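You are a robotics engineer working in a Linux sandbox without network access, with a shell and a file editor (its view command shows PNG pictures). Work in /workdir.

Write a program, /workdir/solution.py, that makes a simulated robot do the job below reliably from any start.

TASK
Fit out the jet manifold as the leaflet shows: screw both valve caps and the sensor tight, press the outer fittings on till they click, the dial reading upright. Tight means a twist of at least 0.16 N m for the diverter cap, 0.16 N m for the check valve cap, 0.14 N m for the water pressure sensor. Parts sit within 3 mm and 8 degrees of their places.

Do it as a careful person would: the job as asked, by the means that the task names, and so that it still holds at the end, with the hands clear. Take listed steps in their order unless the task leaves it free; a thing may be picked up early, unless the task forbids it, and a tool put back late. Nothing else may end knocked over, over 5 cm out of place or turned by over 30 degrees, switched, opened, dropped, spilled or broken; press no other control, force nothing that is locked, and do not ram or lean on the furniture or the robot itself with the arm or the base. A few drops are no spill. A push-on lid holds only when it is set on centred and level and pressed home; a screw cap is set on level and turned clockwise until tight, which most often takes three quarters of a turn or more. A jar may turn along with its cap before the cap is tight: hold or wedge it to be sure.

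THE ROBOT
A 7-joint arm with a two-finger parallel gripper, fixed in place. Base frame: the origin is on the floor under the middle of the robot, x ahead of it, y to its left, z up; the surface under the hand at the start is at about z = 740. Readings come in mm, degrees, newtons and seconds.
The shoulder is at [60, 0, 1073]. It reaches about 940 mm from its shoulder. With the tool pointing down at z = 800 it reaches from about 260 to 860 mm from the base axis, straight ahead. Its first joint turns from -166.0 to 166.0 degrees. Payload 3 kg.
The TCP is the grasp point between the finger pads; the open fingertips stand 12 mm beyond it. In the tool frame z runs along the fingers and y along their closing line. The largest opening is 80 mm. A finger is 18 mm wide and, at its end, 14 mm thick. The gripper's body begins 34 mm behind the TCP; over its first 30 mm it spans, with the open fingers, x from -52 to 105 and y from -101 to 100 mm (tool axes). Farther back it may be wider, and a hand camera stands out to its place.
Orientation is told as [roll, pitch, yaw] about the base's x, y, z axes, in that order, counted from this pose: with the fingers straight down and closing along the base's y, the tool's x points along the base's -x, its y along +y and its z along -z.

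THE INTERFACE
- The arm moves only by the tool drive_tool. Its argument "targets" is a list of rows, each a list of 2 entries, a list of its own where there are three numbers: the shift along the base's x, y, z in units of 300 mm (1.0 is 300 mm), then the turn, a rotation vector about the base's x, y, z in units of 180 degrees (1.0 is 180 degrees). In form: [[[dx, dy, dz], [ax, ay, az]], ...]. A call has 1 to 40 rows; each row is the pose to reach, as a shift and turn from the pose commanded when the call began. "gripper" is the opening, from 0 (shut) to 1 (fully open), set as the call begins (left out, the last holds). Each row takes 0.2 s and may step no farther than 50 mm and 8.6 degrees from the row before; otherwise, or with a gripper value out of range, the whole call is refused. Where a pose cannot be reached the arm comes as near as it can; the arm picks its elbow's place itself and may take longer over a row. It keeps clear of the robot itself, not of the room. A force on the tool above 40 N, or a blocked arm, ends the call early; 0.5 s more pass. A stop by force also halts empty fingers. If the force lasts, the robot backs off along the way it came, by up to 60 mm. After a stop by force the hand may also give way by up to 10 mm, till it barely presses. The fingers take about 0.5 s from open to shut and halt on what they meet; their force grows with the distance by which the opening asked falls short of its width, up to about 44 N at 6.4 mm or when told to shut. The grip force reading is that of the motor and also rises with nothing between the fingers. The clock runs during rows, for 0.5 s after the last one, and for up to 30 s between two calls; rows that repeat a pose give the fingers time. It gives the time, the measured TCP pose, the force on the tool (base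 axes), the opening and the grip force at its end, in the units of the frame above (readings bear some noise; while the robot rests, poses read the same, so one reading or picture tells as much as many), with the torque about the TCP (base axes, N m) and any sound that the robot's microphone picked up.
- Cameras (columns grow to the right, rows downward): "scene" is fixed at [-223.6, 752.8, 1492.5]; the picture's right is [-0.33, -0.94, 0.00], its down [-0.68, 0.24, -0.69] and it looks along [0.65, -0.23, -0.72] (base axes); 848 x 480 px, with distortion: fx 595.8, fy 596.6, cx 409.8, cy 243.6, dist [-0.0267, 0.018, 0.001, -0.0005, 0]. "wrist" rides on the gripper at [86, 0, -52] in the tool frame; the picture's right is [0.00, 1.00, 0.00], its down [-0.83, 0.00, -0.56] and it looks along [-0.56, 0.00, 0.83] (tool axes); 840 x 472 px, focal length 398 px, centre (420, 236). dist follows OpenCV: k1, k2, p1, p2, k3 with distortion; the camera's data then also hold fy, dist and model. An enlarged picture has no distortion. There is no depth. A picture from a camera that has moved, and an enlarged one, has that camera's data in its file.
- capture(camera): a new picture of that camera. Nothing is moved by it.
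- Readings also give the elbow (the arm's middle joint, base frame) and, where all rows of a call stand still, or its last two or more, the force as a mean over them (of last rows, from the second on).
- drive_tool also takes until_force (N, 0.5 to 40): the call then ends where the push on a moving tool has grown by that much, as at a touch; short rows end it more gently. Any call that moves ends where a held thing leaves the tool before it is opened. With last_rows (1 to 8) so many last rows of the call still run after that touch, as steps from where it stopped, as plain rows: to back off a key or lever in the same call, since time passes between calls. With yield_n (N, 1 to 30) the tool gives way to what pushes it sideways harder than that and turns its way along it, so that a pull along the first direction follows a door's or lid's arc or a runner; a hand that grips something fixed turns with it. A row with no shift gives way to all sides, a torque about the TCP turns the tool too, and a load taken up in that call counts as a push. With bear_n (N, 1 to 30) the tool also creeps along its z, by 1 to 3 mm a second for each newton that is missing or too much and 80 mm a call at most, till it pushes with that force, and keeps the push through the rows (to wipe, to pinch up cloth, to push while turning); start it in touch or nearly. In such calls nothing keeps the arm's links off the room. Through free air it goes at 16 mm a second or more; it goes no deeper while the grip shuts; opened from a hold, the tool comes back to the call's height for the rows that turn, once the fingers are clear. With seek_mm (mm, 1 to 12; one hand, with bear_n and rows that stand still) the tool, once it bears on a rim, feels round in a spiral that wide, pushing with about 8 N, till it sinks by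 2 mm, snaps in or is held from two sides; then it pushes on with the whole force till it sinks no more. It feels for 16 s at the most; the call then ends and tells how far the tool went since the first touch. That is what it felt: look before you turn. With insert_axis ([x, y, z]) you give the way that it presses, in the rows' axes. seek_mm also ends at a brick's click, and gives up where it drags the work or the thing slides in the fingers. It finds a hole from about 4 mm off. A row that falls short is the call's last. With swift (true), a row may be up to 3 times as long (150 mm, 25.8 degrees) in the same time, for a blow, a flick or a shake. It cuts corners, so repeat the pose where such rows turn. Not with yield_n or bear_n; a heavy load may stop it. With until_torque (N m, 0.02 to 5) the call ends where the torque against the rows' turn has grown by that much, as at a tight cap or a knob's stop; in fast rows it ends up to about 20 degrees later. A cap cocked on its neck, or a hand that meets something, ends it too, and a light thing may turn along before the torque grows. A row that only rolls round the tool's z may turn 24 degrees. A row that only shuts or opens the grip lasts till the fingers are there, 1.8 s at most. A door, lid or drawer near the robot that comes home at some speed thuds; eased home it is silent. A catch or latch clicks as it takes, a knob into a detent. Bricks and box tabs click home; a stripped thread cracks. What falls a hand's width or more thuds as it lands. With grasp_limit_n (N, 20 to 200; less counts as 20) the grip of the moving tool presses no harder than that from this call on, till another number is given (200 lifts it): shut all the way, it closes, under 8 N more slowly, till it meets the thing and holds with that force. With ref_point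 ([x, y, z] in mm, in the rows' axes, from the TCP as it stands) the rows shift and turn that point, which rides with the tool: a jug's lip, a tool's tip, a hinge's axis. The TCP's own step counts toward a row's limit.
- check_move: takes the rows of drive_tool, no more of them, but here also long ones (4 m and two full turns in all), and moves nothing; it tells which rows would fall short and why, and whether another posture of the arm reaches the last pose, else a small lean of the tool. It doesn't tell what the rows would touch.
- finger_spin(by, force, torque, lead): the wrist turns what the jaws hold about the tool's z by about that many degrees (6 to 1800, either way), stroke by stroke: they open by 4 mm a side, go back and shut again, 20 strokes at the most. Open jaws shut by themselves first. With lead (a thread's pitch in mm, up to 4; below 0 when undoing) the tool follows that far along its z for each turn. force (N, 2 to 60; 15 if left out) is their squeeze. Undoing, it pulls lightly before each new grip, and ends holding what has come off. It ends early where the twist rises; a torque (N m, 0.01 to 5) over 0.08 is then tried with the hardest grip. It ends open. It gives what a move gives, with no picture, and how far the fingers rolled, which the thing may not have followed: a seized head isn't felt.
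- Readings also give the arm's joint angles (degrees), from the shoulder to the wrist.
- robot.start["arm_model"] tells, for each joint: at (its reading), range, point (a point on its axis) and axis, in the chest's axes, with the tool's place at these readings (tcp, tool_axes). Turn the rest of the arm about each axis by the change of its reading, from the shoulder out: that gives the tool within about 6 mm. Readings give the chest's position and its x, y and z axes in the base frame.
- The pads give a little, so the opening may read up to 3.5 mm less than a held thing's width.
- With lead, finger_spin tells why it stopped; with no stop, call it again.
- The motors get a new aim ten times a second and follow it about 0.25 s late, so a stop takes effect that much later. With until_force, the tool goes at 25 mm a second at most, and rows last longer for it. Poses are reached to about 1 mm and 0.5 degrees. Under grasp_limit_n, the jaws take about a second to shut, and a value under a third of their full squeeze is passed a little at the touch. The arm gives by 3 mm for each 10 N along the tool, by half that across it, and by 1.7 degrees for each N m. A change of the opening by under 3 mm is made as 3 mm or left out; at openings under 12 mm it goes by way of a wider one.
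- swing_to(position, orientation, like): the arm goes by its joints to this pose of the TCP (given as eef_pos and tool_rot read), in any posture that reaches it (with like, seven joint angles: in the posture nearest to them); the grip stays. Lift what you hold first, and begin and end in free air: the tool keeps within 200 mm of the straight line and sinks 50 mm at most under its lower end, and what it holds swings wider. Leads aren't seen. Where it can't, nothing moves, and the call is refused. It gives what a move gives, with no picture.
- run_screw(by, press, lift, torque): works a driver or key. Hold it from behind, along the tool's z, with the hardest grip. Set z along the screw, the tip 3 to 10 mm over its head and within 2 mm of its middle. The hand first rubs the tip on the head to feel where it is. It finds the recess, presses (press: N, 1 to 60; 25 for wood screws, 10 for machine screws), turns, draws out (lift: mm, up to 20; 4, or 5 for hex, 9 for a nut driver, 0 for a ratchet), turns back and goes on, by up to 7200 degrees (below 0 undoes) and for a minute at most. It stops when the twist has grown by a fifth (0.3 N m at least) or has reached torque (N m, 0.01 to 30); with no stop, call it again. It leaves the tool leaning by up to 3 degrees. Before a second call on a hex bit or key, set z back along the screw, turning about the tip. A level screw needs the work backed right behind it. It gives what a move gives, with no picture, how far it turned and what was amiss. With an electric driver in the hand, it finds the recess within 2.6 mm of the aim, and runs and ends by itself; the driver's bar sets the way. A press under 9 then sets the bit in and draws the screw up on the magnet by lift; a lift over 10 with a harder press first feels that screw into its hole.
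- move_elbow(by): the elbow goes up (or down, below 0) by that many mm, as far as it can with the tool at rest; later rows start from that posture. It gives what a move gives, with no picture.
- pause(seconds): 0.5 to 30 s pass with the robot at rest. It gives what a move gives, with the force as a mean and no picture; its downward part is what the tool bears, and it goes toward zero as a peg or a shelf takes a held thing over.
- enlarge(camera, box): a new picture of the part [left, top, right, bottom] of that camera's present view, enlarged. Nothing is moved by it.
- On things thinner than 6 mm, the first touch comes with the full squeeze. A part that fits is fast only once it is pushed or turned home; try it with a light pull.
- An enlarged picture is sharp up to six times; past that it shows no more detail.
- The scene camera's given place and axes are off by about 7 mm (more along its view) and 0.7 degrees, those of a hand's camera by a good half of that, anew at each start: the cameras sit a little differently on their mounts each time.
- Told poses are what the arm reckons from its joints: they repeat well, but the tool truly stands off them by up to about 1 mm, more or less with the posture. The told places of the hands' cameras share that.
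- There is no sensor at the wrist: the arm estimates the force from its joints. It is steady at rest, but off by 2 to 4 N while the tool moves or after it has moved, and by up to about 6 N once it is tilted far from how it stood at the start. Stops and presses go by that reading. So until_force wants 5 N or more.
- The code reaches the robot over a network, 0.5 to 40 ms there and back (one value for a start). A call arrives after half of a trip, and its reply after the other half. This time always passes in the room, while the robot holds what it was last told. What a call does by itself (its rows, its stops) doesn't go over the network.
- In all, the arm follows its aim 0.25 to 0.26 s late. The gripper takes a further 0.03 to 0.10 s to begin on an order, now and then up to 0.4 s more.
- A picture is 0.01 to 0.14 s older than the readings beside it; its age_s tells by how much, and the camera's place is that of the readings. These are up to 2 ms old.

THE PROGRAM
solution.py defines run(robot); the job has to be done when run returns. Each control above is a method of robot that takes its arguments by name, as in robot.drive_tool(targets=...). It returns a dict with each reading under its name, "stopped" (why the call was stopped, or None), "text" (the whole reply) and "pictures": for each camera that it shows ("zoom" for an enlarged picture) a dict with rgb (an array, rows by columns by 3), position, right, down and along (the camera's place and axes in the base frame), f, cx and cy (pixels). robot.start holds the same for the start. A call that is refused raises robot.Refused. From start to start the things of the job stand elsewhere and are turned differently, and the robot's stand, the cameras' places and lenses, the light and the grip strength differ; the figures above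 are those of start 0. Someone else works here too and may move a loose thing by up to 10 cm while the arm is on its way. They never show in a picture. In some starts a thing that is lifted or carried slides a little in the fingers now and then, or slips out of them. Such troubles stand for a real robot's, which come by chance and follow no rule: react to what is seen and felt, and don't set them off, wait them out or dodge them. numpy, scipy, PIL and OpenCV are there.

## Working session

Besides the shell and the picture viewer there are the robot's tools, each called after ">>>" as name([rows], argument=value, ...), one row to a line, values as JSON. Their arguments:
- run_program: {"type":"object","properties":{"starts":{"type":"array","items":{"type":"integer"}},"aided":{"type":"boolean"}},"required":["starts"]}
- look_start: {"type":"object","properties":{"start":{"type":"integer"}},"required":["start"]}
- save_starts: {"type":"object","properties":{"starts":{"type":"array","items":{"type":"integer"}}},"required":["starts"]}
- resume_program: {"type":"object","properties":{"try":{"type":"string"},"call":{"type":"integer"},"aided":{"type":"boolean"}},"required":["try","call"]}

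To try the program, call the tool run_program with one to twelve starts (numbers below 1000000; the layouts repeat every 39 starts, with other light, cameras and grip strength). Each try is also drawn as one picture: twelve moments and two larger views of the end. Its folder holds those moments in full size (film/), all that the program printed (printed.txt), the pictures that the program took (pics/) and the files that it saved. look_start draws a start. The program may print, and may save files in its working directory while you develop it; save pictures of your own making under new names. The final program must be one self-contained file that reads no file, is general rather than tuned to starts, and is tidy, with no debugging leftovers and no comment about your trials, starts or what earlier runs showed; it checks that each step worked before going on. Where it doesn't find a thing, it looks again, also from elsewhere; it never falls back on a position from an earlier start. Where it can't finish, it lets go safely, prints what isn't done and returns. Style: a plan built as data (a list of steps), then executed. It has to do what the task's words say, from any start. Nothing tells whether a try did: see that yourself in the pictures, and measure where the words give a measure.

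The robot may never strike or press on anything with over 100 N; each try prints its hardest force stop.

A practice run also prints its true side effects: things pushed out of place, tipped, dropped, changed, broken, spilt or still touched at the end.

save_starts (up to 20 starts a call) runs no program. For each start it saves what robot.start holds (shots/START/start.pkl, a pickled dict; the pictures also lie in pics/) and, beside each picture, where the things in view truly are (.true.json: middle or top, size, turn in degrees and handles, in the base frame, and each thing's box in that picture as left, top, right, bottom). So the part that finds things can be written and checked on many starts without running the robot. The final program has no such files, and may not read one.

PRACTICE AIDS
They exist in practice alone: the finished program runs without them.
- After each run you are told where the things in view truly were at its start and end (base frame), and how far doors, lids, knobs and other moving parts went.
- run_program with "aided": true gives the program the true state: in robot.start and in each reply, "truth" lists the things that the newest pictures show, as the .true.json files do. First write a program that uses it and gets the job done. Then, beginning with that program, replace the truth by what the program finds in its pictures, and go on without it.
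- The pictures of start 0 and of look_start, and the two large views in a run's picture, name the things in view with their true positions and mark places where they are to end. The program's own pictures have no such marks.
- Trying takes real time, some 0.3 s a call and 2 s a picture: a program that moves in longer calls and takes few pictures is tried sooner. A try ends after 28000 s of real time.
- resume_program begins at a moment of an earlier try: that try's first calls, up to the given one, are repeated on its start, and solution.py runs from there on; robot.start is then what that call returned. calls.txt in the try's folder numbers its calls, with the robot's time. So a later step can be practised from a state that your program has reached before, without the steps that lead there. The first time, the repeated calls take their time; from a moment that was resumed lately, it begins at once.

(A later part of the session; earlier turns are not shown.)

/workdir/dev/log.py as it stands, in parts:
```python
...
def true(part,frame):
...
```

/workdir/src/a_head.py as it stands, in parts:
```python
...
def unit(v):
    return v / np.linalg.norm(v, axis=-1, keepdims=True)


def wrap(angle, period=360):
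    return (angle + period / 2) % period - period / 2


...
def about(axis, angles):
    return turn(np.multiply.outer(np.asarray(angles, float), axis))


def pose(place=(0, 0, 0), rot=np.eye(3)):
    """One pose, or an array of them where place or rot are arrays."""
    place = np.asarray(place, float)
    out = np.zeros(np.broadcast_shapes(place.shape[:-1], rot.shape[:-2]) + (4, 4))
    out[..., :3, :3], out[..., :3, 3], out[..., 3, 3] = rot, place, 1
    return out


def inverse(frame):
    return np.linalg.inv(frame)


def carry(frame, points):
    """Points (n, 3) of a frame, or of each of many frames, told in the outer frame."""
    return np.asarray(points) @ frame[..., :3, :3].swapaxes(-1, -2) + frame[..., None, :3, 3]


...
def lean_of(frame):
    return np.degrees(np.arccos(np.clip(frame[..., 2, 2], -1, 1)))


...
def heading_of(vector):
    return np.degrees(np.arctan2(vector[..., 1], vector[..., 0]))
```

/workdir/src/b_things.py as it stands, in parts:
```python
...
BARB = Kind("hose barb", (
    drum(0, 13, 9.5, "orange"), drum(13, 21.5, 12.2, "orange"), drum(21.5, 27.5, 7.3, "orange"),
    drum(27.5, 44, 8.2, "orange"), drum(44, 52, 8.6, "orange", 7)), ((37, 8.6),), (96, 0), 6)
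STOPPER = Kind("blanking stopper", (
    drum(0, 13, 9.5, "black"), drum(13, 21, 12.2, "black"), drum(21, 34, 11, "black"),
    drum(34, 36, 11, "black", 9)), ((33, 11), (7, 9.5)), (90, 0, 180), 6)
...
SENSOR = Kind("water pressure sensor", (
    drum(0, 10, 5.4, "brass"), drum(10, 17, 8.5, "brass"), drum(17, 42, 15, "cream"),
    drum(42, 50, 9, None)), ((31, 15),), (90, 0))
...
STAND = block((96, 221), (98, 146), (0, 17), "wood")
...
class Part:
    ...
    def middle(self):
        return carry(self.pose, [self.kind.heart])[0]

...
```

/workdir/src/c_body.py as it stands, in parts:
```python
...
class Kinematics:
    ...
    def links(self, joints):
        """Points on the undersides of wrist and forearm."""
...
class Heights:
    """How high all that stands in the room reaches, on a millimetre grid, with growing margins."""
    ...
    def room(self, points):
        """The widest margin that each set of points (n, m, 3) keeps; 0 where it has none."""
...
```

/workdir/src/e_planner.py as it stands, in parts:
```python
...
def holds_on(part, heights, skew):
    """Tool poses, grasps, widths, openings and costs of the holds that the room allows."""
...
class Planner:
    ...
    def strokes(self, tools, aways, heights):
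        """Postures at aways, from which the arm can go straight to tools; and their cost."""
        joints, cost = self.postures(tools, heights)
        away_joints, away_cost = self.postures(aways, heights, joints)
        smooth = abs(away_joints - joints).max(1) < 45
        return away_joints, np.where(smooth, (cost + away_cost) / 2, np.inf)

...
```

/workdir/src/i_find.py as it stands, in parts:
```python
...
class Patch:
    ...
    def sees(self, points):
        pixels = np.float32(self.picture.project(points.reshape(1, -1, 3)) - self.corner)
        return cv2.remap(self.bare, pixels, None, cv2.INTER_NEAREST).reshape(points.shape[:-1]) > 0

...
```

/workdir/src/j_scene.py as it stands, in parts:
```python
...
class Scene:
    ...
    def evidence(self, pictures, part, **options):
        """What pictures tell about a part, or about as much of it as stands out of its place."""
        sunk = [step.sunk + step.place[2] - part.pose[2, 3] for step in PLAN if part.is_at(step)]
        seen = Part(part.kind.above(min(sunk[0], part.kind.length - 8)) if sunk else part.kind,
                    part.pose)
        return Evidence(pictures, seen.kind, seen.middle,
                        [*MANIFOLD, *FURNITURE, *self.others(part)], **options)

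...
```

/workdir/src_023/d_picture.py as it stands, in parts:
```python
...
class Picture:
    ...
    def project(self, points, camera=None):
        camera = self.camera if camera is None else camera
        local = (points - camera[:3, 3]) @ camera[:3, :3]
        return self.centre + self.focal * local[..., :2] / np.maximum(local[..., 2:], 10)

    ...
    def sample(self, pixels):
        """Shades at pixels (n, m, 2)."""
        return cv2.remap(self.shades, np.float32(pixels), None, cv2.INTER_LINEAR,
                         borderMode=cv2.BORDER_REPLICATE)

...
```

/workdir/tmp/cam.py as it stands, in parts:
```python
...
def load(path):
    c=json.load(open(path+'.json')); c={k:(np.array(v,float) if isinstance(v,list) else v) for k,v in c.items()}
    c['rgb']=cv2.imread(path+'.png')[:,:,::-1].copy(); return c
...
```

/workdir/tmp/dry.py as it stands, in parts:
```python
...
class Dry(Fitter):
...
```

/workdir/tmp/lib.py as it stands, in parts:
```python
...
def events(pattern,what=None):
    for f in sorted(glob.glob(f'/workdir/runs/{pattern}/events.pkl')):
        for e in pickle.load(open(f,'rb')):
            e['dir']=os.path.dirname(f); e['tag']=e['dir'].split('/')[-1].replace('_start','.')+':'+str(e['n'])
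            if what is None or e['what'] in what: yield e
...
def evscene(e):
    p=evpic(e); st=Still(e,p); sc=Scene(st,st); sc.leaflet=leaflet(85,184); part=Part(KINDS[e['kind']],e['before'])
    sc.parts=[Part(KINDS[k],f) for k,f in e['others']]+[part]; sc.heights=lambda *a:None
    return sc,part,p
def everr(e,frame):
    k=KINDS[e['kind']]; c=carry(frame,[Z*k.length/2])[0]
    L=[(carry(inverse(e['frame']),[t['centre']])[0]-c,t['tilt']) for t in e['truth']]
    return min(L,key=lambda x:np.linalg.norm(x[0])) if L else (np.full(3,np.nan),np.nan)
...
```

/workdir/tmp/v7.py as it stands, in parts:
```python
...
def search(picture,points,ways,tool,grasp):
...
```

```bash
cd /workdir && cat > tmp/v24.py <<'E'
exec(open('/workdir/tmp/lib.py').read())
import re
for e in events('02[1-5]_start*',('reach',)):
    if e['kind']!='valve handwheel' or not e['truth']: continue
    t=e['truth'][0]
    if t['tilt']>10: continue
    L=open(e['dir']+'/log.txt').read().split('\n')
    sh=[l for l in L if l.startswith(str(e['n']+1)+' ') and 'shut' in l]
    hv=[l for l in L if ' hover dwheel' in l and int(l.split()[0])>e['n']]
    ty=heading_of((e['frame']@e['tool'])[:3,1])
    print(e['tag'],'closing line rel. to true yaw %.0f'%((ty-t['yaw'])%180), 'h%.0f'%(180-lean_of(e['tool'])),'z%.1f'%e['tool'][2,3],sh[0].split()[-2] if sh else '',re.findall(r'spin -?\d+',hv[0]) if hv else '')
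E
python3 tmp/v24.py
```

```text
021.0:206 closing line rel. to true yaw 136 h6 z21.8 38.00 ['spin -0']
021.1:199 closing line rel. to true yaw 90 h12 z22.0 38.10 ['spin -0']
021.14:198 closing line rel. to true yaw 136 h6 z22.3 38.30 ['spin -1']
021.2:215 closing line rel. to true yaw 136 h0 z22.3 37.90 ['spin -10']
021.22:238 closing line rel. to true yaw 46 h0 z22.3 38.10 ['spin 1']
021.28:210 closing line rel. to true yaw 90 h0 z22.2 38.20 ['spin 1']
021.5:505 closing line rel. to true yaw 90 h0 z22.6 38.00 ['spin -0']
022.0:168 closing line rel. to true yaw 135 h6 z22.2 38.00 ['spin 2']
022.11:141 closing line rel. to true yaw 90 h0 z21.3 38.20 ['spin 0']
022.12:216 closing line rel. to true yaw 180 h0 z22.5 38.20 ['spin 1']
022.15:163 closing line rel. to true yaw 180 h6 z22.2 38.20 ['spin 15']
022.16:160 closing line rel. to true yaw 90 h18 z21.8 38.00 ['spin 0']
022.17:180 closing line rel. to true yaw 0 h6 z22.1 38.10 ['spin -0']
022.22:140 closing line rel. to true yaw 46 h0 z22.3 38.10 ['spin -0']
022.3:184 closing line rel. to true yaw 45 h0 z22.1 38.20 ['spin -2']
022.4:197 closing line rel. to true yaw 90 h0 z22.3 38.30 ['spin -0']
023.19:178 closing line rel. to true yaw 135 h24 z21.2 38.00 ['spin 0']
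023.20:269 closing line rel. to true yaw 135 h6 z21.9 38.20 ['spin 1']
023.21:288 closing line rel. to true yaw 135 h6 z22.2 38.30 []
023.21:413 closing line rel. to true yaw 136 h28 z22.6  ['spin 0']
023.21:451 closing line rel. to true yaw 46 h6 z22.5 38.30 ['spin 0']
023.24:41 closing line rel. to true yaw 22 h15 z24.8 38.00 ['spin 1']
023.25:347 closing line rel. to true yaw 135 h6 z22.3 37.90 ['spin 0']
023.26:41 closing line rel. to true yaw 179 h25 z22.4 38.30 ['spin 1']
023.26:159 closing line rel. to true yaw 89 h0 z22.0 38.00 ['spin -0']
023.33:336 closing line rel. to true yaw 135 h6 z22.2 38.30 ['spin -0']
024.10:139 closing line rel. to true yaw 135 h18 z21.6 38.00 ['spin -0']
024.13:179 closing line rel. to true yaw 0 h6 z21.9 38.20 ['spin -1']
024.15:159 closing line rel. to true yaw 0 h6 z21.9 38.20 ['spin -1']
024.18:166 closing line rel. to true yaw 0 h0 z22.5 38.30 ['spin 0']
024.23:161 closing line rel. to true yaw 0 h0 z22.1 38.10 ['spin 0']
024.6:160 closing line rel. to true yaw 180 h24 z21.6 38.20 ['spin 0']
024.7:259 closing line rel. to true yaw 135 h6 z22.2 38.30 ['spin 0']
024.8:140 closing line rel. to true yaw 2 h18 z21.3 38.00 ['spin -2']
024.9:482 closing line rel. to true yaw 45 h0 z21.8 38.20 ['spin -2']
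025.27:315 closing line rel. to true yaw 45 h12 z22.0 38.20 ['spin 14']
025.29:185 closing line rel. to true yaw 131 h0 z22.0  ['spin -1']
025.29:229 closing line rel. to true yaw 1 h18 z22.0 38.10 ['spin -1']
025.30:195 closing line rel. to true yaw 45 h6 z22.5 38.10 ['spin -0']
025.31:139 closing line rel. to true yaw 89 h6 z22.2 38.30 ['spin 1']
025.32:157 closing line rel. to true yaw 0 h6 z21.9 38.20 ['spin 0']
025.35:220 closing line rel. to true yaw 1 h12 z22.1 38.00 ['spin -0']
025.36:208 closing line rel. to true yaw 0 h12 z22.0 37.90 ['spin 0']
025.37:160 closing line rel. to true yaw 1 h0 z21.8 38.30 ['spin -1']
025.38:184 closing line rel. to true yaw 90 h0 z21.9 38.30 ['spin 14']
```

```bash
cd /workdir && cat > tmp/v25.py <<'E'
exec(open('/workdir/tmp/lib.py').read())
kind=sys.argv[1]
def profile_of(ev,frame):
    mark, period = ev.kind.mark, 360 // ev.kind.folds
    spun = pose(rot=about(Z, range(360)))
    points = carry(spun, mark.on)
    normals = Z if mark.on[0, 2] > ev.kind.length - 3 else unit(points * (1, 1, 0))
    sums = np.zeros((2, 360))
    for patch in ev.patches:
        picture = patch.picture
        eye = carry(inverse(frame), picture.camera[None, :3, 3])[0]
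        weights = np.maximum((unit(eye - points) * normals).sum(2) - .25, 0) * patch.scale
        weights *= patch.sees(carry(frame @ spun, mark.on))
        on, off = (picture.sample(picture.project(carry(frame @ spun, some)))[..., mark.channel] for some in (mark.on, mark.off))
        sums += (weights * np.sqrt(abs(on - off))).mean(1), weights.mean(1)
    total, weight = gaussian_filter1d(sums.reshape(2, -1, period).sum(1), 2, mode="wrap")
    return (total - weight * total.sum() / (weight.sum() + 1e-6)) / np.sqrt(weight + .1)
out=[]
for e in events('02[1-5]_start*',('hover',)):
    if e['kind']!=kind or not e['truth']: continue
    t=e['truth'][0]
    if t['tilt']>15: continue
    sc,part,p=evscene(e); part.pose=e['after']
    ev=sc.evidence([p],part); per=360//part.kind.folds
    if not ev.patches: out.append(e['tag']+' none'); continue
    pr=profile_of(ev,part.pose); est=wrap(pr.argmax(),per)
    tr=wrap(t['yaw']-heading_of((e['frame']@part.pose)[:3,0]),per)
    out.append(f"{e['tag']} h{180-lean_of(e['tool']):.0f} true {tr:.0f} est {est:.0f} peak {pr.max():.2f} at0 {pr[0]:.2f}"+' <<<'*int(abs(wrap(est-tr,per))>3))
print('\n'.join(out))
E
python3 tmp/v25.py 'valve handwheel' | cut -c3-; python3 tmp/v25.py 'pressure gauge' | cut -c3-
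```

```text
1.0:213 h6 true -0 est -20 peak 0.02 at0 0.00 <<<
1.1:206 h12 true -0 est 1 peak 0.08 at0 0.08
1.14:205 h6 true -1 est 7 peak 0.02 at0 0.01 <<<
1.2:222 h0 true -10 est 16 peak 0.06 at0 -0.04 <<<
1.22:245 h0 true 1 est 4 peak 0.01 at0 0.01
1.22:250 h10 true 1 est -2 peak 0.01 at0 0.01
1.28:217 h0 true 1 est 6 peak 0.04 at0 0.03 <<<
1.5:512 h0 true -0 est -1 peak 0.01 at0 0.01
2.0:175 h6 true 2 est 19 peak 0.02 at0 -0.00 <<<
2.11:148 h0 true 0 est -2 peak 0.08 at0 0.07
2.12:223 h0 true 1 est 6 peak 0.03 at0 0.02 <<<
2.15:170 h6 true 15 est -14 peak 0.03 at0 -0.05 <<<
2.16:167 h18 true 0 est 7 peak 0.01 at0 0.00 <<<
2.17:187 h6 true -0 est -13 peak 0.01 at0 -0.00 <<<
2.22:147 h0 true -0 est -16 peak 0.03 at0 -0.01 <<<
2.3:191 h0 true -2 est 1 peak 0.03 at0 0.03
2.4:204 h0 true -0 est 2 peak 0.05 at0 0.04
3.19:185 h24 true 0 est 0 peak 0.00 at0 0.00
3.20:276 h6 true 1 est 17 peak 0.02 at0 -0.01 <<<
3.21:458 h6 true 0 est -8 peak 0.02 at0 0.01 <<<
3.25:354 h6 true 0 est -3 peak 0.01 at0 0.01 <<<
3.26:48 h24 true 1 est 0 peak 0.00 at0 0.00
3.26:166 h0 true -0 est 18 peak 0.03 at0 -0.02 <<<
3.33:343 h6 true -0 est 11 peak 0.03 at0 -0.00 <<<
4.10:146 h18 true -0 est -1 peak 0.16 at0 0.16
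4.13:186 h6 true -1 est 0 peak 0.07 at0 0.07
4.15:166 h6 true -1 est 22 peak 0.02 at0 0.02 <<<
4.18:173 h0 true 0 est 8 peak 0.02 at0 0.00 <<<
4.23:168 h0 true 0 est 4 peak 0.06 at0 0.04 <<<
4.6:167 h24 true 0 est 0 peak 0.00 at0 0.00
4.7:266 h6 true 0 est -12 peak 0.02 at0 0.00 <<<
4.8:147 h18 true -2 est 0 peak 0.00 at0 0.00
4.9:489 h0 true -2 est 0 peak 0.04 at0 0.04
5.27:322 h12 true 14 est 14 peak 0.13 at0 -0.08
5.29:235 h18 true -1 est 0 peak 0.00 at0 0.00
5.30:202 h6 true -0 est 4 peak 0.03 at0 0.02 <<<
5.31:145 h6 true 1 est 4 peak 0.01 at0 0.01
5.32:164 h6 true 0 est 8 peak 0.03 at0 0.00 <<<
5.35:227 h12 true -0 est -1 peak 0.10 at0 0.10
5.36:214 h12 true 0 est 0 peak 0.13 at0 0.13
5.37:166 h0 true -1 est -1 peak 0.04 at0 0.04
5.38:190 h0 true 14 est -8 peak 0.02 at0 0.01 <<<
1.1:531 h6 true -1 est -6 peak 0.38 at0 0.11 <<<
1.14:625 h0 true 1 est 2 peak 0.29 at0 0.27
1.2:601 h0 true -1 est -1 peak 0.31 at0 0.30
1.22:578 h12 true -1 est -3 peak 0.45 at0 0.30
1.28:711 h17 true 2 est 159 peak 0.00 at0 0.00 <<<
1.5:863 h6 true 0 est 1 peak 0.32 at0 0.30
2.0:472 h18 true 1 est -107 peak 0.00 at0 0.00 <<<
2.11:487 h6 true -1 est -2 peak 0.35 at0 0.31
2.12:541 h6 true -1 est -4 peak 0.53 at0 0.22 <<<
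2.16:475 h0 true -0 est -3 peak 0.37 at0 0.28
2.17:508 h0 true 2 est 7 peak 0.26 at0 0.04 <<<
2.22:525 h12 true -0 est -4 peak 0.44 at0 0.25 <<<
2.3:490 h6 true -3 est -7 peak 0.43 at0 0.08 <<<
2.4:560 h0 true -3 est -6 peak 0.31 at0 0.10 <<<
3.19:615 h6 true 3 est 5 peak 0.17 at0 0.07
3.19:635 h0 true 2 est 0 peak 0.25 at0 0.25
3.21:889 h6 true -2 est -52 peak 0.11 at0 0.08 <<<
3.21:894 h7 true -2 est -101 peak 0.01 at0 0.00 <<<
3.21:941 h0 true 0 est 6 peak 0.16 at0 0.04 <<<
3.25:876 h6 true -1 est -2 peak 0.39 at0 0.32
3.33:775 h12 true -1 est -152 peak 0.17 at0 0.02 <<<
3.33:780 h12 true 14 est -45 peak 0.02 at0 0.00 <<<
3.33:827 h12 true 2 est 2 peak 0.02 at0 0.01
4.10:462 h18 true -0 est -153 peak 0.00 at0 0.00 <<<
4.13:518 h0 true 0 est 2 peak 0.10 at0 0.09
4.15:506 h12 true 2 est -4 peak 0.39 at0 0.22 <<<
4.18:731 h6 true -8 est -7 peak 0.46 at0 0.11
4.18:791 h6 true -1 est -4 peak 0.47 at0 0.27
4.23:468 h0 true -0 est -4 peak 0.33 at0 0.19 <<<
4.6:539 h12 true -2 est -6 peak 0.10 at0 0.05 <<<
4.7:611 h0 true -1 est 5 peak 0.19 at0 0.07 <<<
4.8:398 h0 true -2 est -4 peak 0.38 at0 0.16
4.9:781 h0 true 2 est 0 peak 0.28 at0 0.28
5.27:651 h0 true -0 est 0 peak 0.25 at0 0.25
5.27:712 h6 true -2 est -6 peak 0.40 at0 0.09 <<<
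5.29:536 h0 true 1 est 2 peak 0.20 at0 0.19
5.30:490 h6 true 1 est 3 peak 0.14 at0 0.12
5.31:481 h6 true 4 est 5 peak 0.30 at0 0.11
5.32:432 h6 true -2 est -5 peak 0.55 at0 0.23
5.35:109 h6 true -0 est 0 peak 0.27 at0 0.27
5.36:527 h12 true -0 est 0 peak 0.07 at0 0.07
5.37:443 h0 true 1 est 3 peak 0.31 at0 0.24
5.38:458 h6 true -1 est -3 peak 0.50 at0 0.30
```

```bash
cd /workdir && python3 - <<'E'
import json
d=json.load(open('shots/38/pics/000_scene.true.json'))
print([k for k in d])
for t in d['things']:
    if any(w in t['name'] for w in ('handwheel','gauge','gate','stopper')): print(t)
for k in d:
    if k!='things': print(k,str(d[k])[:800])
E
cat > tmp/v26.py <<'E'
exec(open('/workdir/tmp/lib.py').read())
exec(open('/workdir/tmp/v25.py').read().split('\n',2)[2].split('out=[]')[0])
kind=sys.argv[1]; out=[]
for e in events('02[1-5]_start*',('inspect',)):
    if e['kind']!=kind or not e['truth']: continue
    t=e['truth'][0]
    if t['tilt']>15 or np.linalg.norm(everr(e,e['after'])[0])>4: continue
    sc,part,p=evscene(e); part.pose=e['after']
    ev=sc.evidence([p],part); per=360//part.kind.folds
    if not ev.patches: out.append(e['tag']+' none'); continue
    pr=profile_of(ev,part.pose); est=wrap(pr.argmax(),per)
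    tr=wrap(t['yaw']-heading_of((e['frame']@part.pose)[:3,0]),per)
    out.append(f"{e['tag'][2:]} {tr:.0f}/{est:.0f} p{pr.max():.2f}"+' <<<'*int(abs(wrap(est-tr,per))>3))
print('; '.join(out))
E
python3 tmp/v26.py 'valve handwheel'
```

```text
['time_s', 'things']
{'name': 'diverter gate', 'centre': [617.0, 209.0, 778.0], 'size': [41.0, 41.0, 77.0], 'yaw': 120.0, 'tilt': 0, 'foot_top_z': [740.0, 817.0], 'box': [292, 332, 323, 378]}
{'name': 'valve handwheel', 'centre': [799.0, 200.0, 752.0], 'size': [38.0, 38.0, 24.0], 'yaw': -83.0, 'tilt': 0, 'foot_top_z': [740.0, 764.0], 'box': [244, 276, 267, 297]}
{'name': 'blanking stopper', 'centre': [643.0, -187.0, 752.0], 'size': [27.0, 23.0, 36.0], 'yaw': -99.0, 'tilt': 90, 'foot_top_z': [740.0, 763.0], 'box': [482, 231, 502, 251]}
{'name': 'pressure gauge', 'centre': [820.0, 42.0, 760.0], 'size': [42.0, 42.0, 40.0], 'yaw': -25.0, 'tilt': 0, 'foot_top_z': [740.0, 780.0], 'box': [317, 222, 341, 248]}
{'name': 'gauge stand', 'centre': [837.0, -72.0, 748.0], 'size': [124.0, 48.0, 17.0], 'yaw': -90.0, 'tilt': 0, 'foot_top_z': [740.0, 757.0], 'box': [342, 191, 410, 236]}
time_s 0.0
1.0:226 0/0 p0.13; 1.1:220 0/0 p0.11; 1.14:218 -1/0 p0.11; 1.2:236 -11/-10 p0.11; 1.22:267 1/1 p0.14; 1.28:232 -0/0 p0.13; 1.5:525 0/0 p0.11; 2.0:190 2/2 p0.15; 2.0:594 2/2 p0.15; 2.11:164 0/1 p0.14; 2.11:590 0/0 p0.14; 2.12:239 1/1 p0.16; 2.12:644 1/1 p0.15; 2.15:186 14/14 p0.15; 2.16:179 -0/-2 p0.11; 2.16:579 -0/0 p0.14; 2.17:201 -0/0 p0.18; 2.17:631 -0/0 p0.17; 2.22:162 -0/0 p0.13; 2.22:649 -0/0 p0.13; 2.3:207 -2/-1 p0.13; 2.3:621 -2/-2 p0.12; 2.4:218 -0/-1 p0.12; 2.4:661 -0/0 p0.13; 3.19:200 -0/0 p0.15; 3.19:817 -0/1 p0.18; 3.20:290 1/1 p0.15; 3.21:472 0/1 p0.11; 3.21:1065 0/0 p0.13; 3.25:370 -0/0 p0.15; 3.25:977 -0/1 p0.14; 3.26:185 0/0 p0.11; 3.26:209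 0/0 p0.13; 3.33:357 0/-1 p0.15; 3.33:1005 0/0 p0.16; 4.10:160 0/1 p0.13; 4.10:587 0/1 p0.13; 4.13:200 -1/0 p0.19; 4.13:639 -1/-1 p0.17; 4.15:182 0/-1 p0.17; 4.15:608 0/0 p0.16; 4.18:186 -0/1 p0.13; 4.18:912 -0/1 p0.15; 4.23:182 -0/0 p0.14; 4.23:595 -0/1 p0.13; 4.6:183 0/1 p0.16; 4.6:641 0/1 p0.16; 4.7:282 0/1 p0.14; 4.7:734 0/0 p0.16; 4.8:162 -2/-2 p0.14; 4.8:517 -2/-3 p0.16; 4.9:503 -2/-2 p0.16; 4.9:884 -2/-2 p0.15; 5.27:335 14/15 p0.10; 5.27:833 14/14 p0.09; 5.29:248 -1/0 p0.15; 5.29:640 -1/-1 p0.14; 5.30:217 0/0 p0.14; 5.30:685 0/0 p0.15; 5.31:159 1/3 p0.12; 5.31:606 1/2 p0.14; 5.32:178 -0/-1 p0.18; 5.32:555 -0/0 p0.18; 5.35:240 -0/0 p0.14; 5.36:227 0/1 p0.16; 5.37:182 -1/-1 p0.14; 5.37:567 -1/-1 p0.16; 5.38:204 14/15 p0.11; 5.38:563 14/15 p0.12
```

```bash
cd /workdir && python3 tmp/v25.py 'diverter gate' | cut -c3- | tr '\n' ';'; echo; grep -n "gauge" runs/025_start27/log.txt | cut -c1-150 | sed -n 1,40p; grep -n "gauge" runs/025_start30/log.txt | grep inspect | cut -c1-150;  grep -n "gate" runs/025_start30/log.txt | cut -c1-150
```

```text
1.0:111 h0 true -2 est 0 peak 0.14 at0 0.14;1.1:73 h0 true -4 est 1 peak 0.11 at0 0.11 <<<;1.14:71 h12 true 0 est -5 peak 0.04 at0 0.02 <<<;1.2:86 h0 true 1 est 5 peak 0.17 at0 0.13 <<<;1.22:48 h0 true 3 est -8 peak 0.09 at0 0.02 <<<;1.28:117 h6 true 1 est 9 peak 0.01 at0 0.00 <<<;1.3:131 h0 true -4 est -3 peak 0.14 at0 0.12;1.5:98 h0 true 4 est 4 peak 0.10 at0 0.08;2.0:76 h0 true 1 est 2 peak 0.12 at0 0.12;2.11:48 h0 true 0 est -20 peak 0.01 at0 0.00 <<<;2.12:123 h6 true 3 est 2 peak 0.15 at0 0.14;2.15:72 h0 true -1 est -9 peak 0.07 at0 0.02 <<<;2.16:68 h0 true 4 est -4 peak 0.04 at0 0.04 <<<;2.17:88 h12 true 1 est 2 peak 0.20 at0 0.17;2.22:48 h0 true -0 est -10 peak 0.11 at0 0.02 <<<;2.3:90 h0 true -2 est -5 peak 0.04 at0 0.03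;2.4:100 h6 true -0 est 2 peak 0.06 at0 0.06;3.19:87 h0 true -3 est 6 peak 0.01 at0 0.00 <<<;3.20:73 h0 true -1 est -17 peak 0.11 at0 0.02 <<<;3.20:119 h0 true 1 est -2 peak 0.09 at0 0.09;3.21:70 h18 true -2 est 3 peak 0.01 at0 0.01 <<<;3.24:94 h2 true 12 est 4 peak 0.19 at0 0.12 <<<;3.24:99 h1 true 12 est 7 peak 0.16 at0 0.05 <<<;3.24:147 h0 true -2 est 1 peak 0.03 at0 0.03 <<<;3.25:251 h38 true -4 est -1 peak 0.33 at0 0.32;3.26:68 h0 true -3 est -3 peak 0.12 at0 0.10;3.33:94 h12 true 0 est 9 peak 0.08 at0 0.04 <<<;3.33:98 h12 true -15 est -26 peak 0.03 at0 0.00 <<<;3.33:145 h0 true -2 est -1 peak 0.16 at0 0.15;3.34:148 h41 true 3 est 0 peak 0.37 at0 0.37 <<<;4.10:48 h0 true -4 est -1 peak 0.12 at0 0.12;4.13:68 h0 true 1 est 8 peak 0.05 at0 0.02 <<<;4.15:68 h0 true -2 est -11 peak 0.06 at0 0.02 <<<;4.18:66 h0 true -5 est 0 peak 0.10 at0 0.10 <<<;4.18:71 h4 true -5 est -11 peak 0.10 at0 0.09 <<<;4.23:70 h0 true -2 est 19 peak 0.02 at0 0.00 <<<;4.6:68 h0 true 3 est 1 peak 0.14 at0 0.14;4.7:114 h39 true -4 est -2 peak 0.35 at0 0.33;4.8:48 h12 true 1 est -57 peak 0.01 at0 0.00 <<<;4.9:390 h0 true -0 est -7 peak 0.04 at0 0.01 <<<;5.27:197 h54 true -4 est -1 peak 0.23 at0 0.23 <<<;5.27:218 h6 true -4 est 2 peak 0.02 at0 0.02 <<<;5.29:48 h0 true 0 est 1 peak 0.20 at0 0.20;5.30:69 h0 true 6 est 0 peak 0.13 at0 0.13 <<<;5.31:48 h0 true 0 est -1 peak 0.13 at0 0.12;5.32:66 h0 true 4 est 1 peak 0.10 at0 0.10;5.35:66 h0 true -2 est 1 peak 0.22 at0 0.22 <<<;5.35:128 h6 true -2 est -9 peak 0.10 at0 0.02 <<<;5.36:68 h0 true 1 est 1 peak 0.19 at0 0.19;5.37:69 h12 true 3 est -44 peak 0.02 at0 0.00 <<<;5.38:94 h0 true -7 est -2 peak 0.03 at0 0.03 <<<;
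224:636 1219s p106 choose pressure gauge [1.]
225:640 1227s p107 look  gauge at(122.5 83.8 29.1) h0 moved(-0.7 0.2 -0.0)(0.0 0.0 0.0) err(0.8 0.4 0.1) tilt 0/0 spin -1 0.56 0.32
226:644 1231s p108 reach  gauge at(122.6 84.1 29.8) h0  err(0.6 0.2 0.8) tilt 0/0 spin -1 0.65 0.10
227:645 1233s p108 shut  gauge at(122.6 84.1 29.8) h0  err(0.6 0.2 0.8) tilt 0/0 spin -0 42.30 42.00
229:651 1238s p109 hover  gauge at(124.7 51.6 101.1) h0 moved(-0.3 0.1 -0.2)(-0.1 -0.4 -0.0) err(1.3 0.1 1.2) tilt 0/0 spin -0 0.61
230:652 1239s p109 entry  gauge at(125.3 52.1 93.0) h1  err(1.4 0.2 1.1) tilt 1/0 spin -0
231:653 1240s p109 touch  gauge at(125.2 52.0 86.8) h1  err(0.8 1.0 0.9) tilt 1/0 spin -0 57.81 46.00 0.00
232:654 1242s p109 touch  gauge at(125.2 52.4 77.8) h1  err(0.4 1.0 1.9) tilt 0/0 spin -7 48.81 46.00 0.00
234:665 1254s p110 inspect  gauge at(124.9 51.8 75.9) h6  err(0.6 -0.3 0.9) tilt 0/0 spin 1 0.86 0.64 0.39
235:668 1257s p111 inspect  gauge at(125.1 51.8 75.6) h6  err(0.6 0.0 0.6) tilt 0/0 spin -0 0.58 0.59 0.14
236:668 1257s p111 MISHAP the pressure gauge is not seen to be home
237:676 1265s p112 inspect  gauge at(124.8 51.8 75.6) h6  err(0.4 -0.6 0.6) tilt 0/0 spin 2 0.58 0.58 0.45
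239:701 1296s p120 look  gauge at(124.6 52.7 75.6) h6 moved(-0.9 0.2 -0.1)(0.0 0.0 0.0) err(0.6 -0.9 0.7) tilt 0/0 spin 2 0.61 0.38
240:705 1300s p121 reach  gauge at(124.3 52.8 75.7) h6  err(0.6 -1.1 0.8) tilt 0/0 spin 2 0.62 0.42
241:706 1302s p121 shut  gauge at(124.3 52.8 75.7) h6  err(0.6 -1.1 0.8) tilt 0/0 spin -1 41.90 42.00
244:712 1306s p122 hover  gauge at(125.0 52.1 100.9) h6 moved(0.1 0.0 0.3)(-0.0 -0.2 -0.0) err(0.1 -0.4 -0.1) tilt 1/0 spin -2 0.55
245:713 1307s p122 entry  gauge at(124.8 52.1 93.9) h6  err(0.1 -0.6 -0.1) tilt 1/0 spin -2
246:714 1309s p122 touch  gauge at(124.9 52.6 76.6) h6  err(0.5 -0.4 0.7) tilt 0/0 spin -2 47.53 46.00 0.00
248:725 1321s p123 inspect  gauge at(124.9 51.7 76.2) h6  err(0.7 -0.4 1.2) tilt 0/0 spin -0 1.13 0.63 0.39
297:848 1590s p140 inspect  gauge at(124.9 51.6 75.7) h6  err(0.6 -0.5 0.7) tilt 0/0 spin -0 0.65 0.62 0.27
182:505 938s p78 inspect  gauge at(124.9 51.7 75.9) h6  err(-1.0 0.1 1.1) tilt 0/0 spin -4 0.89 0.48 0.41
183:508 941s p79 inspect  gauge at(125.0 51.9 76.5) h6  err(-0.9 -0.5 1.7) tilt 0/0 spin -5 1.46 0.49 0.16
185:516 950s p80 inspect  gauge at(124.9 52.0 75.8) h6  err(-0.4 1.1 1.0) tilt 0/0 spin 0 0.78 0.53 0.44
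187:540 980s p88 inspect  gauge at(124.9 51.6 76.2) h6  err(-1.0 0.1 1.4) tilt 0/0 spin -2 1.16 0.53 0.41
242:700 1310s p116 inspect  gauge at(125.0 51.7 76.2) h6  err(-1.0 0.2 1.4) tilt 0/0 spin -2 1.15 0.54 0.41
12:53 102s p14 choose diverter gate [2.2]
13:58 115s p15 look r gate at(-81.9 -259.3 21.7) h0 moved(-0.1 1.5 0.0)(0.0 0.0 0.0) err(-0.5 -0.4 0.7) tilt 0/0 spin -9 0.48 0.32
14:62 119s p16 reach r gate at(-81.5 -259.4 21.6) h0  err(-0.5 -0.8 0.5) tilt 0/0 spin -9 0.50 0.23
15:63 121s p16 shut r gate at(-81.5 -259.4 21.6) h0  err(-0.5 -0.8 -0.5) tilt 0/0 spin 2 10.30 10.00
17:69 127s p17 hover r gate at(-0.0 0.1 108.2) h0 moved(0.1 0.0 0.1)(-0.0 -0.2 -0.0) err(-1.2 0.4 3.1) tilt 1/0 spin 6 OFF 0.31
18:70 128s p17 entry r gate at(-0.3 0.1 97.9) h0  err(-1.0 0.5 2.8) tilt 1/0 spin 6 OFF
19:71 133s p17 touch r gate at(-0.2 0.2 44.6) h0  err(-1.1 0.5 2.5) tilt 1/0 spin 6 22.88 22.50 0.00
20:77 141s p18 inspect r gate at(-0.0 -0.0 41.6) h6  err(1.7 1.3 0.4) tilt 0/0 spin 5 -0.07 0.28 0.27
21:80 144s p19 inspect r gate at(-0.0 -0.0 41.8) h6  err(0.5 2.0 0.7) tilt 0/0 spin 5 0.11 0.26 0.27
22:80 144s p19 MISHAP the diverter gate is not seen to be home
23:88 154s p20 inspect r gate at(-0.1 0.0 41.4) h6  err(2.1 -0.3 0.1) tilt 0/0 spin 5 -0.29 0.36 0.28
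25:112 194s p28 inspect r gate at(-0.0 -0.0 41.6) h6  err(1.6 1.3 0.3) tilt 0/0 spin 5 -0.14 0.33 0.28
```

```bash
cd /workdir && cat > tmp/v27.py <<'E'
import glob,re,collections,numpy as np
P=collections.defaultdict(list);A=[]
for f in sorted(glob.glob('/workdir/runs/02[2-5]_start*/log.txt')):
    for l in open(f):
        if ' inspect ' not in l: continue
        w=l.split(); h,pl,ft=map(float,w[-3:]); kind=re.search(r'inspect (.{6})',l).group(1)
        m=re.search(r'err\(([^)]*)\)',l)
        e=np.linalg.norm([float(x) for x in m.group(1).split()]) if m else 999
        if e<6: P[kind].append((pl,ft,h))
        else: A.append((f.split('/')[-2][1:].replace('_start','.'),w[0],kind,pl,ft,round(e)))
for k,v in P.items():
    v=np.array(v); o=np.argsort(v[:,0]+v[:,1]/2)[:4]; print(k,len(v),'min plain %.2f fit %.2f'%(v[:,0].min(),v[:,1].min()),'worst',v[o,:2].tolist(),'h',np.percentile(v[:,2],[0,50,95]).round(1))
A.sort(key=lambda a:-(a[3]+a[4]/2)); print(len(A)); print(*A[:22],sep='\n')
E
python3 tmp/v27.py
```

```text
r gate 38 min plain 0.26 fit 0.16 worst [[0.26, 0.27], [0.28, 0.27], [0.33, 0.26], [0.32, 0.28]] h [-0.7 -0.3  0.1]
 gland 33 min plain 0.35 fit 0.37 worst [[0.35, 0.41], [0.35, 0.43], [0.36, 0.44], [0.38, 0.41]] h [-0.8 -0.1  0.7]
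er cap 33 min plain 0.50 fit 0.09 worst [[0.61, 0.09], [0.5, 0.32], [0.54, 0.27], [0.53, 0.29]] h [-0.2  0.   0.3]
dwheel 62 min plain 0.42 fit 0.46 worst [[0.42, 0.49], [0.44, 0.46], [0.43, 0.49], [0.43, 0.5]] h [0.  0.6 1.2]
poppet 33 min plain 0.46 fit 0.25 worst [[0.46, 0.28], [0.52, 0.28], [0.5, 0.32], [0.52, 0.32]] h [-1.6 -0.9 -0.5]
spring 31 min plain 0.37 fit 0.22 worst [[0.37, 0.26], [0.41, 0.26], [0.46, 0.25], [0.47, 0.24]] h [-0.8  0.5  1.2]
ve cap 31 min plain 0.46 fit 0.03 worst [[0.46, 0.11], [0.52, 0.03], [0.5, 0.11], [0.53, 0.06]] h [0.1 0.3 0.8]
e barb 177 min plain 0.45 fit 0.30 worst [[0.46, 0.41], [0.47, 0.39], [0.48, 0.37], [0.47, 0.4]] h [-0.4  0.7  1.1]
topper 59 min plain 0.49 fit -0.01 worst [[0.59, -0.01], [0.56, 0.06], [0.5, 0.22], [0.49, 0.26]] h [0.3 0.9 1.2]
 gauge 66 min plain 0.48 fit 0.13 worst [[0.49, 0.16], [0.58, 0.13], [0.59, 0.14], [0.48, 0.41]] h [0.2 0.9 1.4]
sensor 28 min plain 0.40 fit 0.12 worst [[0.41, 0.14], [0.4, 0.16], [0.43, 0.14], [0.44, 0.14]] h [-1.  -0.6 -0.3]
in cap 56 min plain 0.62 fit 0.44 worst [[0.62, 0.46], [0.63, 0.46], [0.64, 0.46], [0.64, 0.47]] h [-0.3  0.1  0.5]
106
('24.18', '305', 'spring', 0.38, -0.15, 341)
('23.20', '642', 'spring', 0.35, -0.13, 822)
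('23.25', '429', 'spring', 0.36, -0.15, 59)
('24.18', '386', 'spring', 0.37, -0.18, 341)
('23.20', '588', 'spring', 0.35, -0.14, 822)
('23.20', '430', 'spring', 0.35, -0.15, 267)
('23.33', '400', 'spring', 0.35, -0.16, 234)
('23.20', '696', 'spring', 0.34, -0.15, 822)
('23.20', '496', 'spring', 0.33, -0.15, 822)
('23.33', '456', 'spring', 0.34, -0.17, 140)
('23.19', '255', 'spring', 0.34, -0.19, 74)
('23.33', '791', ' gauge', 0.27, -0.07, 59)
('23.20', '389', 'spring', 0.31, -0.15, 267)
('23.20', '770', 'spring', 0.31, -0.15, 822)
('23.20', '351', 'spring', 0.3, -0.15, 268)
('24.7', '52', 'r gate', 0.4, -0.49, 178)
('23.25', '739', 'topper', 0.29, -0.38, 150)
('25.30', '574', 'sensor', 0.24, -0.31, 174)
('25.36', '724', 'sensor', 0.24, -0.31, 931)
('25.36', '565', 'sensor', 0.22, -0.29, 931)
('25.36', '618', 'sensor', 0.21, -0.29, 931)
('25.27', '124', 'r gate', 0.36, -0.61, 260)
```

```bash
cd /workdir && cat tmp/dry.py; cat tmp/v23.py; grep -n "leaflet\|ahead\|choose hose\|detours\|MISHAP" runs/025_start35/log.txt | cut -c1-200 | head -30
```

```text
exec(open('/workdir/tmp/lib.py').read())
out=[]
def note(what,*a):
    if what=='stroke' and a[2]>6: out.append(f'stroke{a}')
class Dry(Fitter):
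    def __init__(s,i):
        s.arm=FakeArm(i); s.arm.tool=pose((0,0,900)); s.planner=Planner(s.arm); s.scene=Scene(s.arm,None); s.held=None
        s.scene.parts,room=layout(i); s.scene.leaflet=room[1:]
    def shift(s,part):
        m=s.staging(part)
        if m is None: raise Mishap('staging none')
        out.append(f'[{part.kind.name[-6:]} {lean_of(part.pose):.0f}>{lean_of(m.goal):.0f} c{m.cost:.0f}]'); part.pose=m.goal
for i in map(int,sys.argv[1:]):
    t=time.time(); f=Dry(i); out.clear()
    try:
        f.clear_ahead(); out.append('|')
        for step in PLAN:
            part=f.choose(step); m=f.seating(step,part)
            if m.cost>8: out.append(f'{part.kind.name[-6:]}:{m.cost:.0f}/h{180-lean_of(m.goal@m.grasp):.0f}')
            part.pose=pose(step.place)
            if step.how=='screw': f.stroke(step,part,2*step.kind.grips[0][1]+12)
            part.fitted=True
    except Mishap as e: out.append('FAIL '+str(e))
    print(i,f'{time.time()-t:.0f}s',*out,flush=True)
src=open('/workdir/tmp/dry.py').read().split('for i in map')[0]; exec(src)
for i in (19,38):
    f=Dry(i)
    for p in f.scene.parts:
        if p.kind in (BARB,SENSOR,STOPPER):
            H=Heights([STAND,*f.scene.leaflet]); a=f.holds(p,H); 
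            if a is not None and a.cost.min()<8: continue
            tools,gr,w,op,cost=holds_on(p,H,True); j,c=f.planner.strokes(tools,tools@pose(-Z*70),H) if len(cost) else (None,np.zeros(0))
            j0,ok=f.planner.kinematics.inverse(f.arm.frame@tools); room=H.room(carry(inverse(f.arm.frame),f.planner.kinematics.links(j0)))
            print(i,p.kind.name,p.middle.round(),'heading',heading_of(p.pose[:3,2]).round(),'holds',len(cost),'reached',ok.sum(),'room',np.unique(room[ok],return_counts=True),'ok',np.isfinite(c).sum(),'robot',inverse(f.arm.frame)[:2,3].round())
3:33 41s p11 leaflet [ 68. 183.  -0.] 0.6108352
5:33 41s p11 ahead blanking stopper
12:53 97s p14 ahead hose barb
19:71 130s p17 ahead hose barb
26:93 163s p20 ahead hose barb
125:337 676s p51 choose hose barb [ inf 10.8  inf]
126:337 676s p51 detours [14.9  7.8  inf]
133:355 717s p54 choose hose barb [inf 5.5 inf]
143:384 754s p58 choose hose barb [inf inf]
144:384 754s p58 detours [13. inf]
151:405 799s p61 choose hose barb [9.7 inf]
173:470 878s p71 choose hose barb [inf]
174:470 878s p71 detours [inf]
175:470 878s p71 MISHAP found no way to take the hose barb
179:508 938s p81 choose hose barb [inf]
180:508 938s p81 detours [inf]
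181:508 938s p81 MISHAP found no way to take the hose barb
185:546 994s p91 choose hose barb [inf]
186:546 994s p91 detours [inf]
187:546 994s p91 MISHAP found no way to take the hose barb
192:609 1090s p109 choose hose barb [inf]
193:609 1090s p109 detours [inf]
194:609 1090s p109 MISHAP found no way to take the hose barb
199:671 1186s p127 choose hose barb [inf]
200:671 1186s p127 detours [inf]
201:671 1186s p127 MISHAP found no way to take the hose barb
206:733 1285s p145 choose hose barb [inf]
207:733 1285s p145 detours [inf]
208:733 1285s p145 MISHAP found no way to take the hose barb
213:795 1384s p163 choose hose barb [inf]
```

View /workdir/shots/35/pics/000_scene.png

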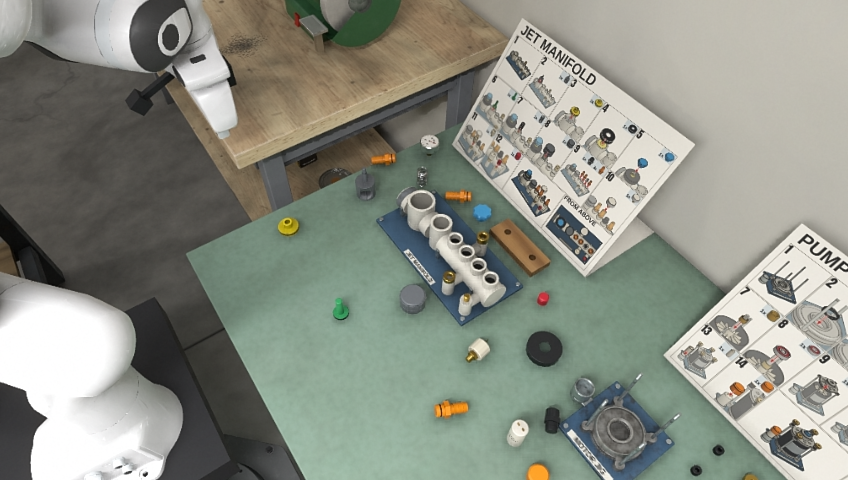

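```bash
cd /workdir && cat > tmp/v28.py <<'E'
src=open('/workdir/tmp/dry.py').read().split('for i in map')[0]; exec(src)
i=int(sys.argv[1])
f=Dry(i)
for p in f.scene.parts:
    if p.kind in (BARB,SENSOR,STOPPER) and p.middle[0]<-150:
        H=Heights([STAND,*f.scene.leaflet])
        tools,gr,w,op,cost=holds_on(p,H,True)
        print(i,p.kind.name,p.middle.round(),'heading',heading_of(p.pose[:3,2]).round(),'holds',len(cost),'robot',inverse(f.arm.frame)[:2,3].round())
        for name,T in (('at',tools),('back',tools@pose(-Z*70))):
            j0,ok=f.planner.kinematics.inverse(f.arm.frame@T); room=H.room(carry(inverse(f.arm.frame),f.planner.kinematics.links(j0)))
            print(name,'reached',ok.sum(),'q3ok',(ok&(abs(j0[:,2])<35)).sum(),'room',np.unique(room[ok],return_counts=True))
        j,c=f.planner.strokes(tools,tools@pose(-Z*70),H); print('ok',np.isfinite(c).sum())
        j0,ok=f.planner.kinematics.inverse(f.arm.frame@tools); room=H.room(carry(inverse(f.arm.frame),f.planner.kinematics.links(j0)))
        for k in np.argsort(cost)[:400:25]: print('cost %.1f'%cost[k],'z',tools[k,:3,2].round(2),'y',tools[k,:3,1].round(2),'w',w[k],op[k],ok[k],room[k],j0[k].round(),np.round(c[k],1))
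E
python3 tmp/v28.py 35; sed -n 3,32p runs/025_start35/log.txt | cut -c1-170
```

```text
35 hose barb [-181.   30.   11.] heading -122.0 holds 3 robot [  87. -665.]
at reached 3 q3ok 3 room (array([16.]), array([3]))
back reached 3 q3ok 3 room (array([16.]), array([3]))
ok 3
cost 13.5 z [-0.53 -0.04 -0.85] y [ 0.32 -0.94 -0.15] w 24.0 46.0 True 16.0 [   1.   52.   20.   95.   30.   34. -124.] 0.5
33 41s p11 leaflet [ 68. 183.  -0.] 0.6108352
33 41s p11 stock 14
33 41s p11 ahead blanking stopper
38 79s p12 look topper at(445.5 -54.1 12.2) h12 moved(-0.9 -0.4 0.2)(-0.3 -0.0 -1.3) err(-0.1 -0.8 -0.2) tilt 90/90 0.52 0.44
42 84s p13 reach topper at(445.4 -54.1 12.5) h12  err(-0.1 -0.9 0.1) tilt 90/90 0.57 0.27
43 85s p13 shut topper at(445.4 -54.1 12.5) h12  err(-0.1 -0.9 0.1) tilt 90/90 38.00 36.00
48 90s p14 slid 0.13484566 0.124762475 [-1.  0. -3. 17.]
48 90s p14 hover topper at(220.0 -220.0 42.1) h18 moved(-0.1 -0.0 -0.1)(-0.0 -0.0 0.0) err(0.4 -0.2 -0.3) tilt 94/90 0.46
50 94s p14 down topper at(219.7 -219.8 13.6) h18  err(0.2 0.6 -0.8) tilt 94/90 1.38
53 97s p14 ahead hose barb
57 111s p15 look r gate at(-128.5 -50.3 21.7) h0 moved(0.3 -0.1 0.0)(0.0 0.0 0.0) err(0.4 -1.2 0.1) tilt 0/0 spin -1 0.53 0.48
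61 114s p16 reach r gate at(-128.7 -50.4 21.6) h0  err(0.6 -1.3 -0.0) tilt 0/0 spin -1 0.57 0.42
62 116s p16 shut r gate at(-128.7 -50.4 21.6) h0  err(1.6 -1.2 -1.0) tilt 0/0 spin -1 10.30 10.00
66 123s p17 slid 0.18825312 0.18825312 [ 0.2 -0.3  0.   0. ]
66 123s p17 hover r gate at(-19.4 -190.3 51.5) h0 moved(-0.4 -0.1 -0.2)(0.0 -1.2 0.0) err(0.4 0.3 -0.2) tilt 0/1 spin -2 0.56
68 127s p17 down r gate at(-19.8 -189.8 21.9) h1  err(0.1 0.8 -0.8) tilt 1/0 spin -2 0.15
71 130s p17 ahead hose barb
77 144s p18 look spring at(-89.2 63.7 19.0) h6 moved(-0.4 0.1 -0.0)(0.0 0.0 0.0) err(1.2 -1.2 -0.3) tilt 0/0 0.58 0.54
81 148s p19 reach spring at(-89.2 63.7 18.9) h6  err(1.2 -1.2 -0.4) tilt 0/0 0.63 0.52
82 149s p19 shut spring at(-89.2 63.7 18.9) h6  err(1.2 -0.2 -0.4) tilt 1/0 21.10 21.00
88 156s p20 slid 0.36182755 0.36182755 [0. 0. 2. 0.]
88 156s p20 hover spring at(350.2 -320.3 49.4) h6 moved(0.0 0.0 0.1)(-0.0 0.3 -0.0) err(0.4 0.3 0.0) tilt 1/0 0.52
90 160s p20 down spring at(350.5 -320.1 19.3) h6  err(0.0 -0.3 -0.1) tilt 1/0 0.33
93 163s p20 ahead hose barb
98 174s p21 look  gauge at(-149.1 124.6 29.1) h6 moved(0.4 1.2 -0.0)(0.0 0.0 0.0) err(1.4 -1.0 -0.5) tilt 0/0 spin 3 0.57 0.37
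102 178s p22 reach  gauge at(-149.3 124.6 29.3) h6  err(1.5 -1.0 -0.3) tilt 0/0 spin 3 0.61 0.07
103 180s p22 shut  gauge at(-149.3 124.6 29.3) h6  err(1.5 -1.0 -0.3) tilt 0/0 spin -0 42.00 42.00
109 187s p23 slid 0.26774943 0.26774943 [0. 0. 1. 0.]
109 187s p23 hover  gauge at(60.4 -150.7 58.6) h6 moved(-0.1 0.0 0.2)(0.0 0.3 -0.0) err(1.5 0.1 -0.0) tilt 0/0 spin -0 0.58
111 191s p23 down  gauge at(59.9 -150.1 29.3) h6  err(2.0 0.6 -0.4) tilt 0/0 spin -0 0.30
```

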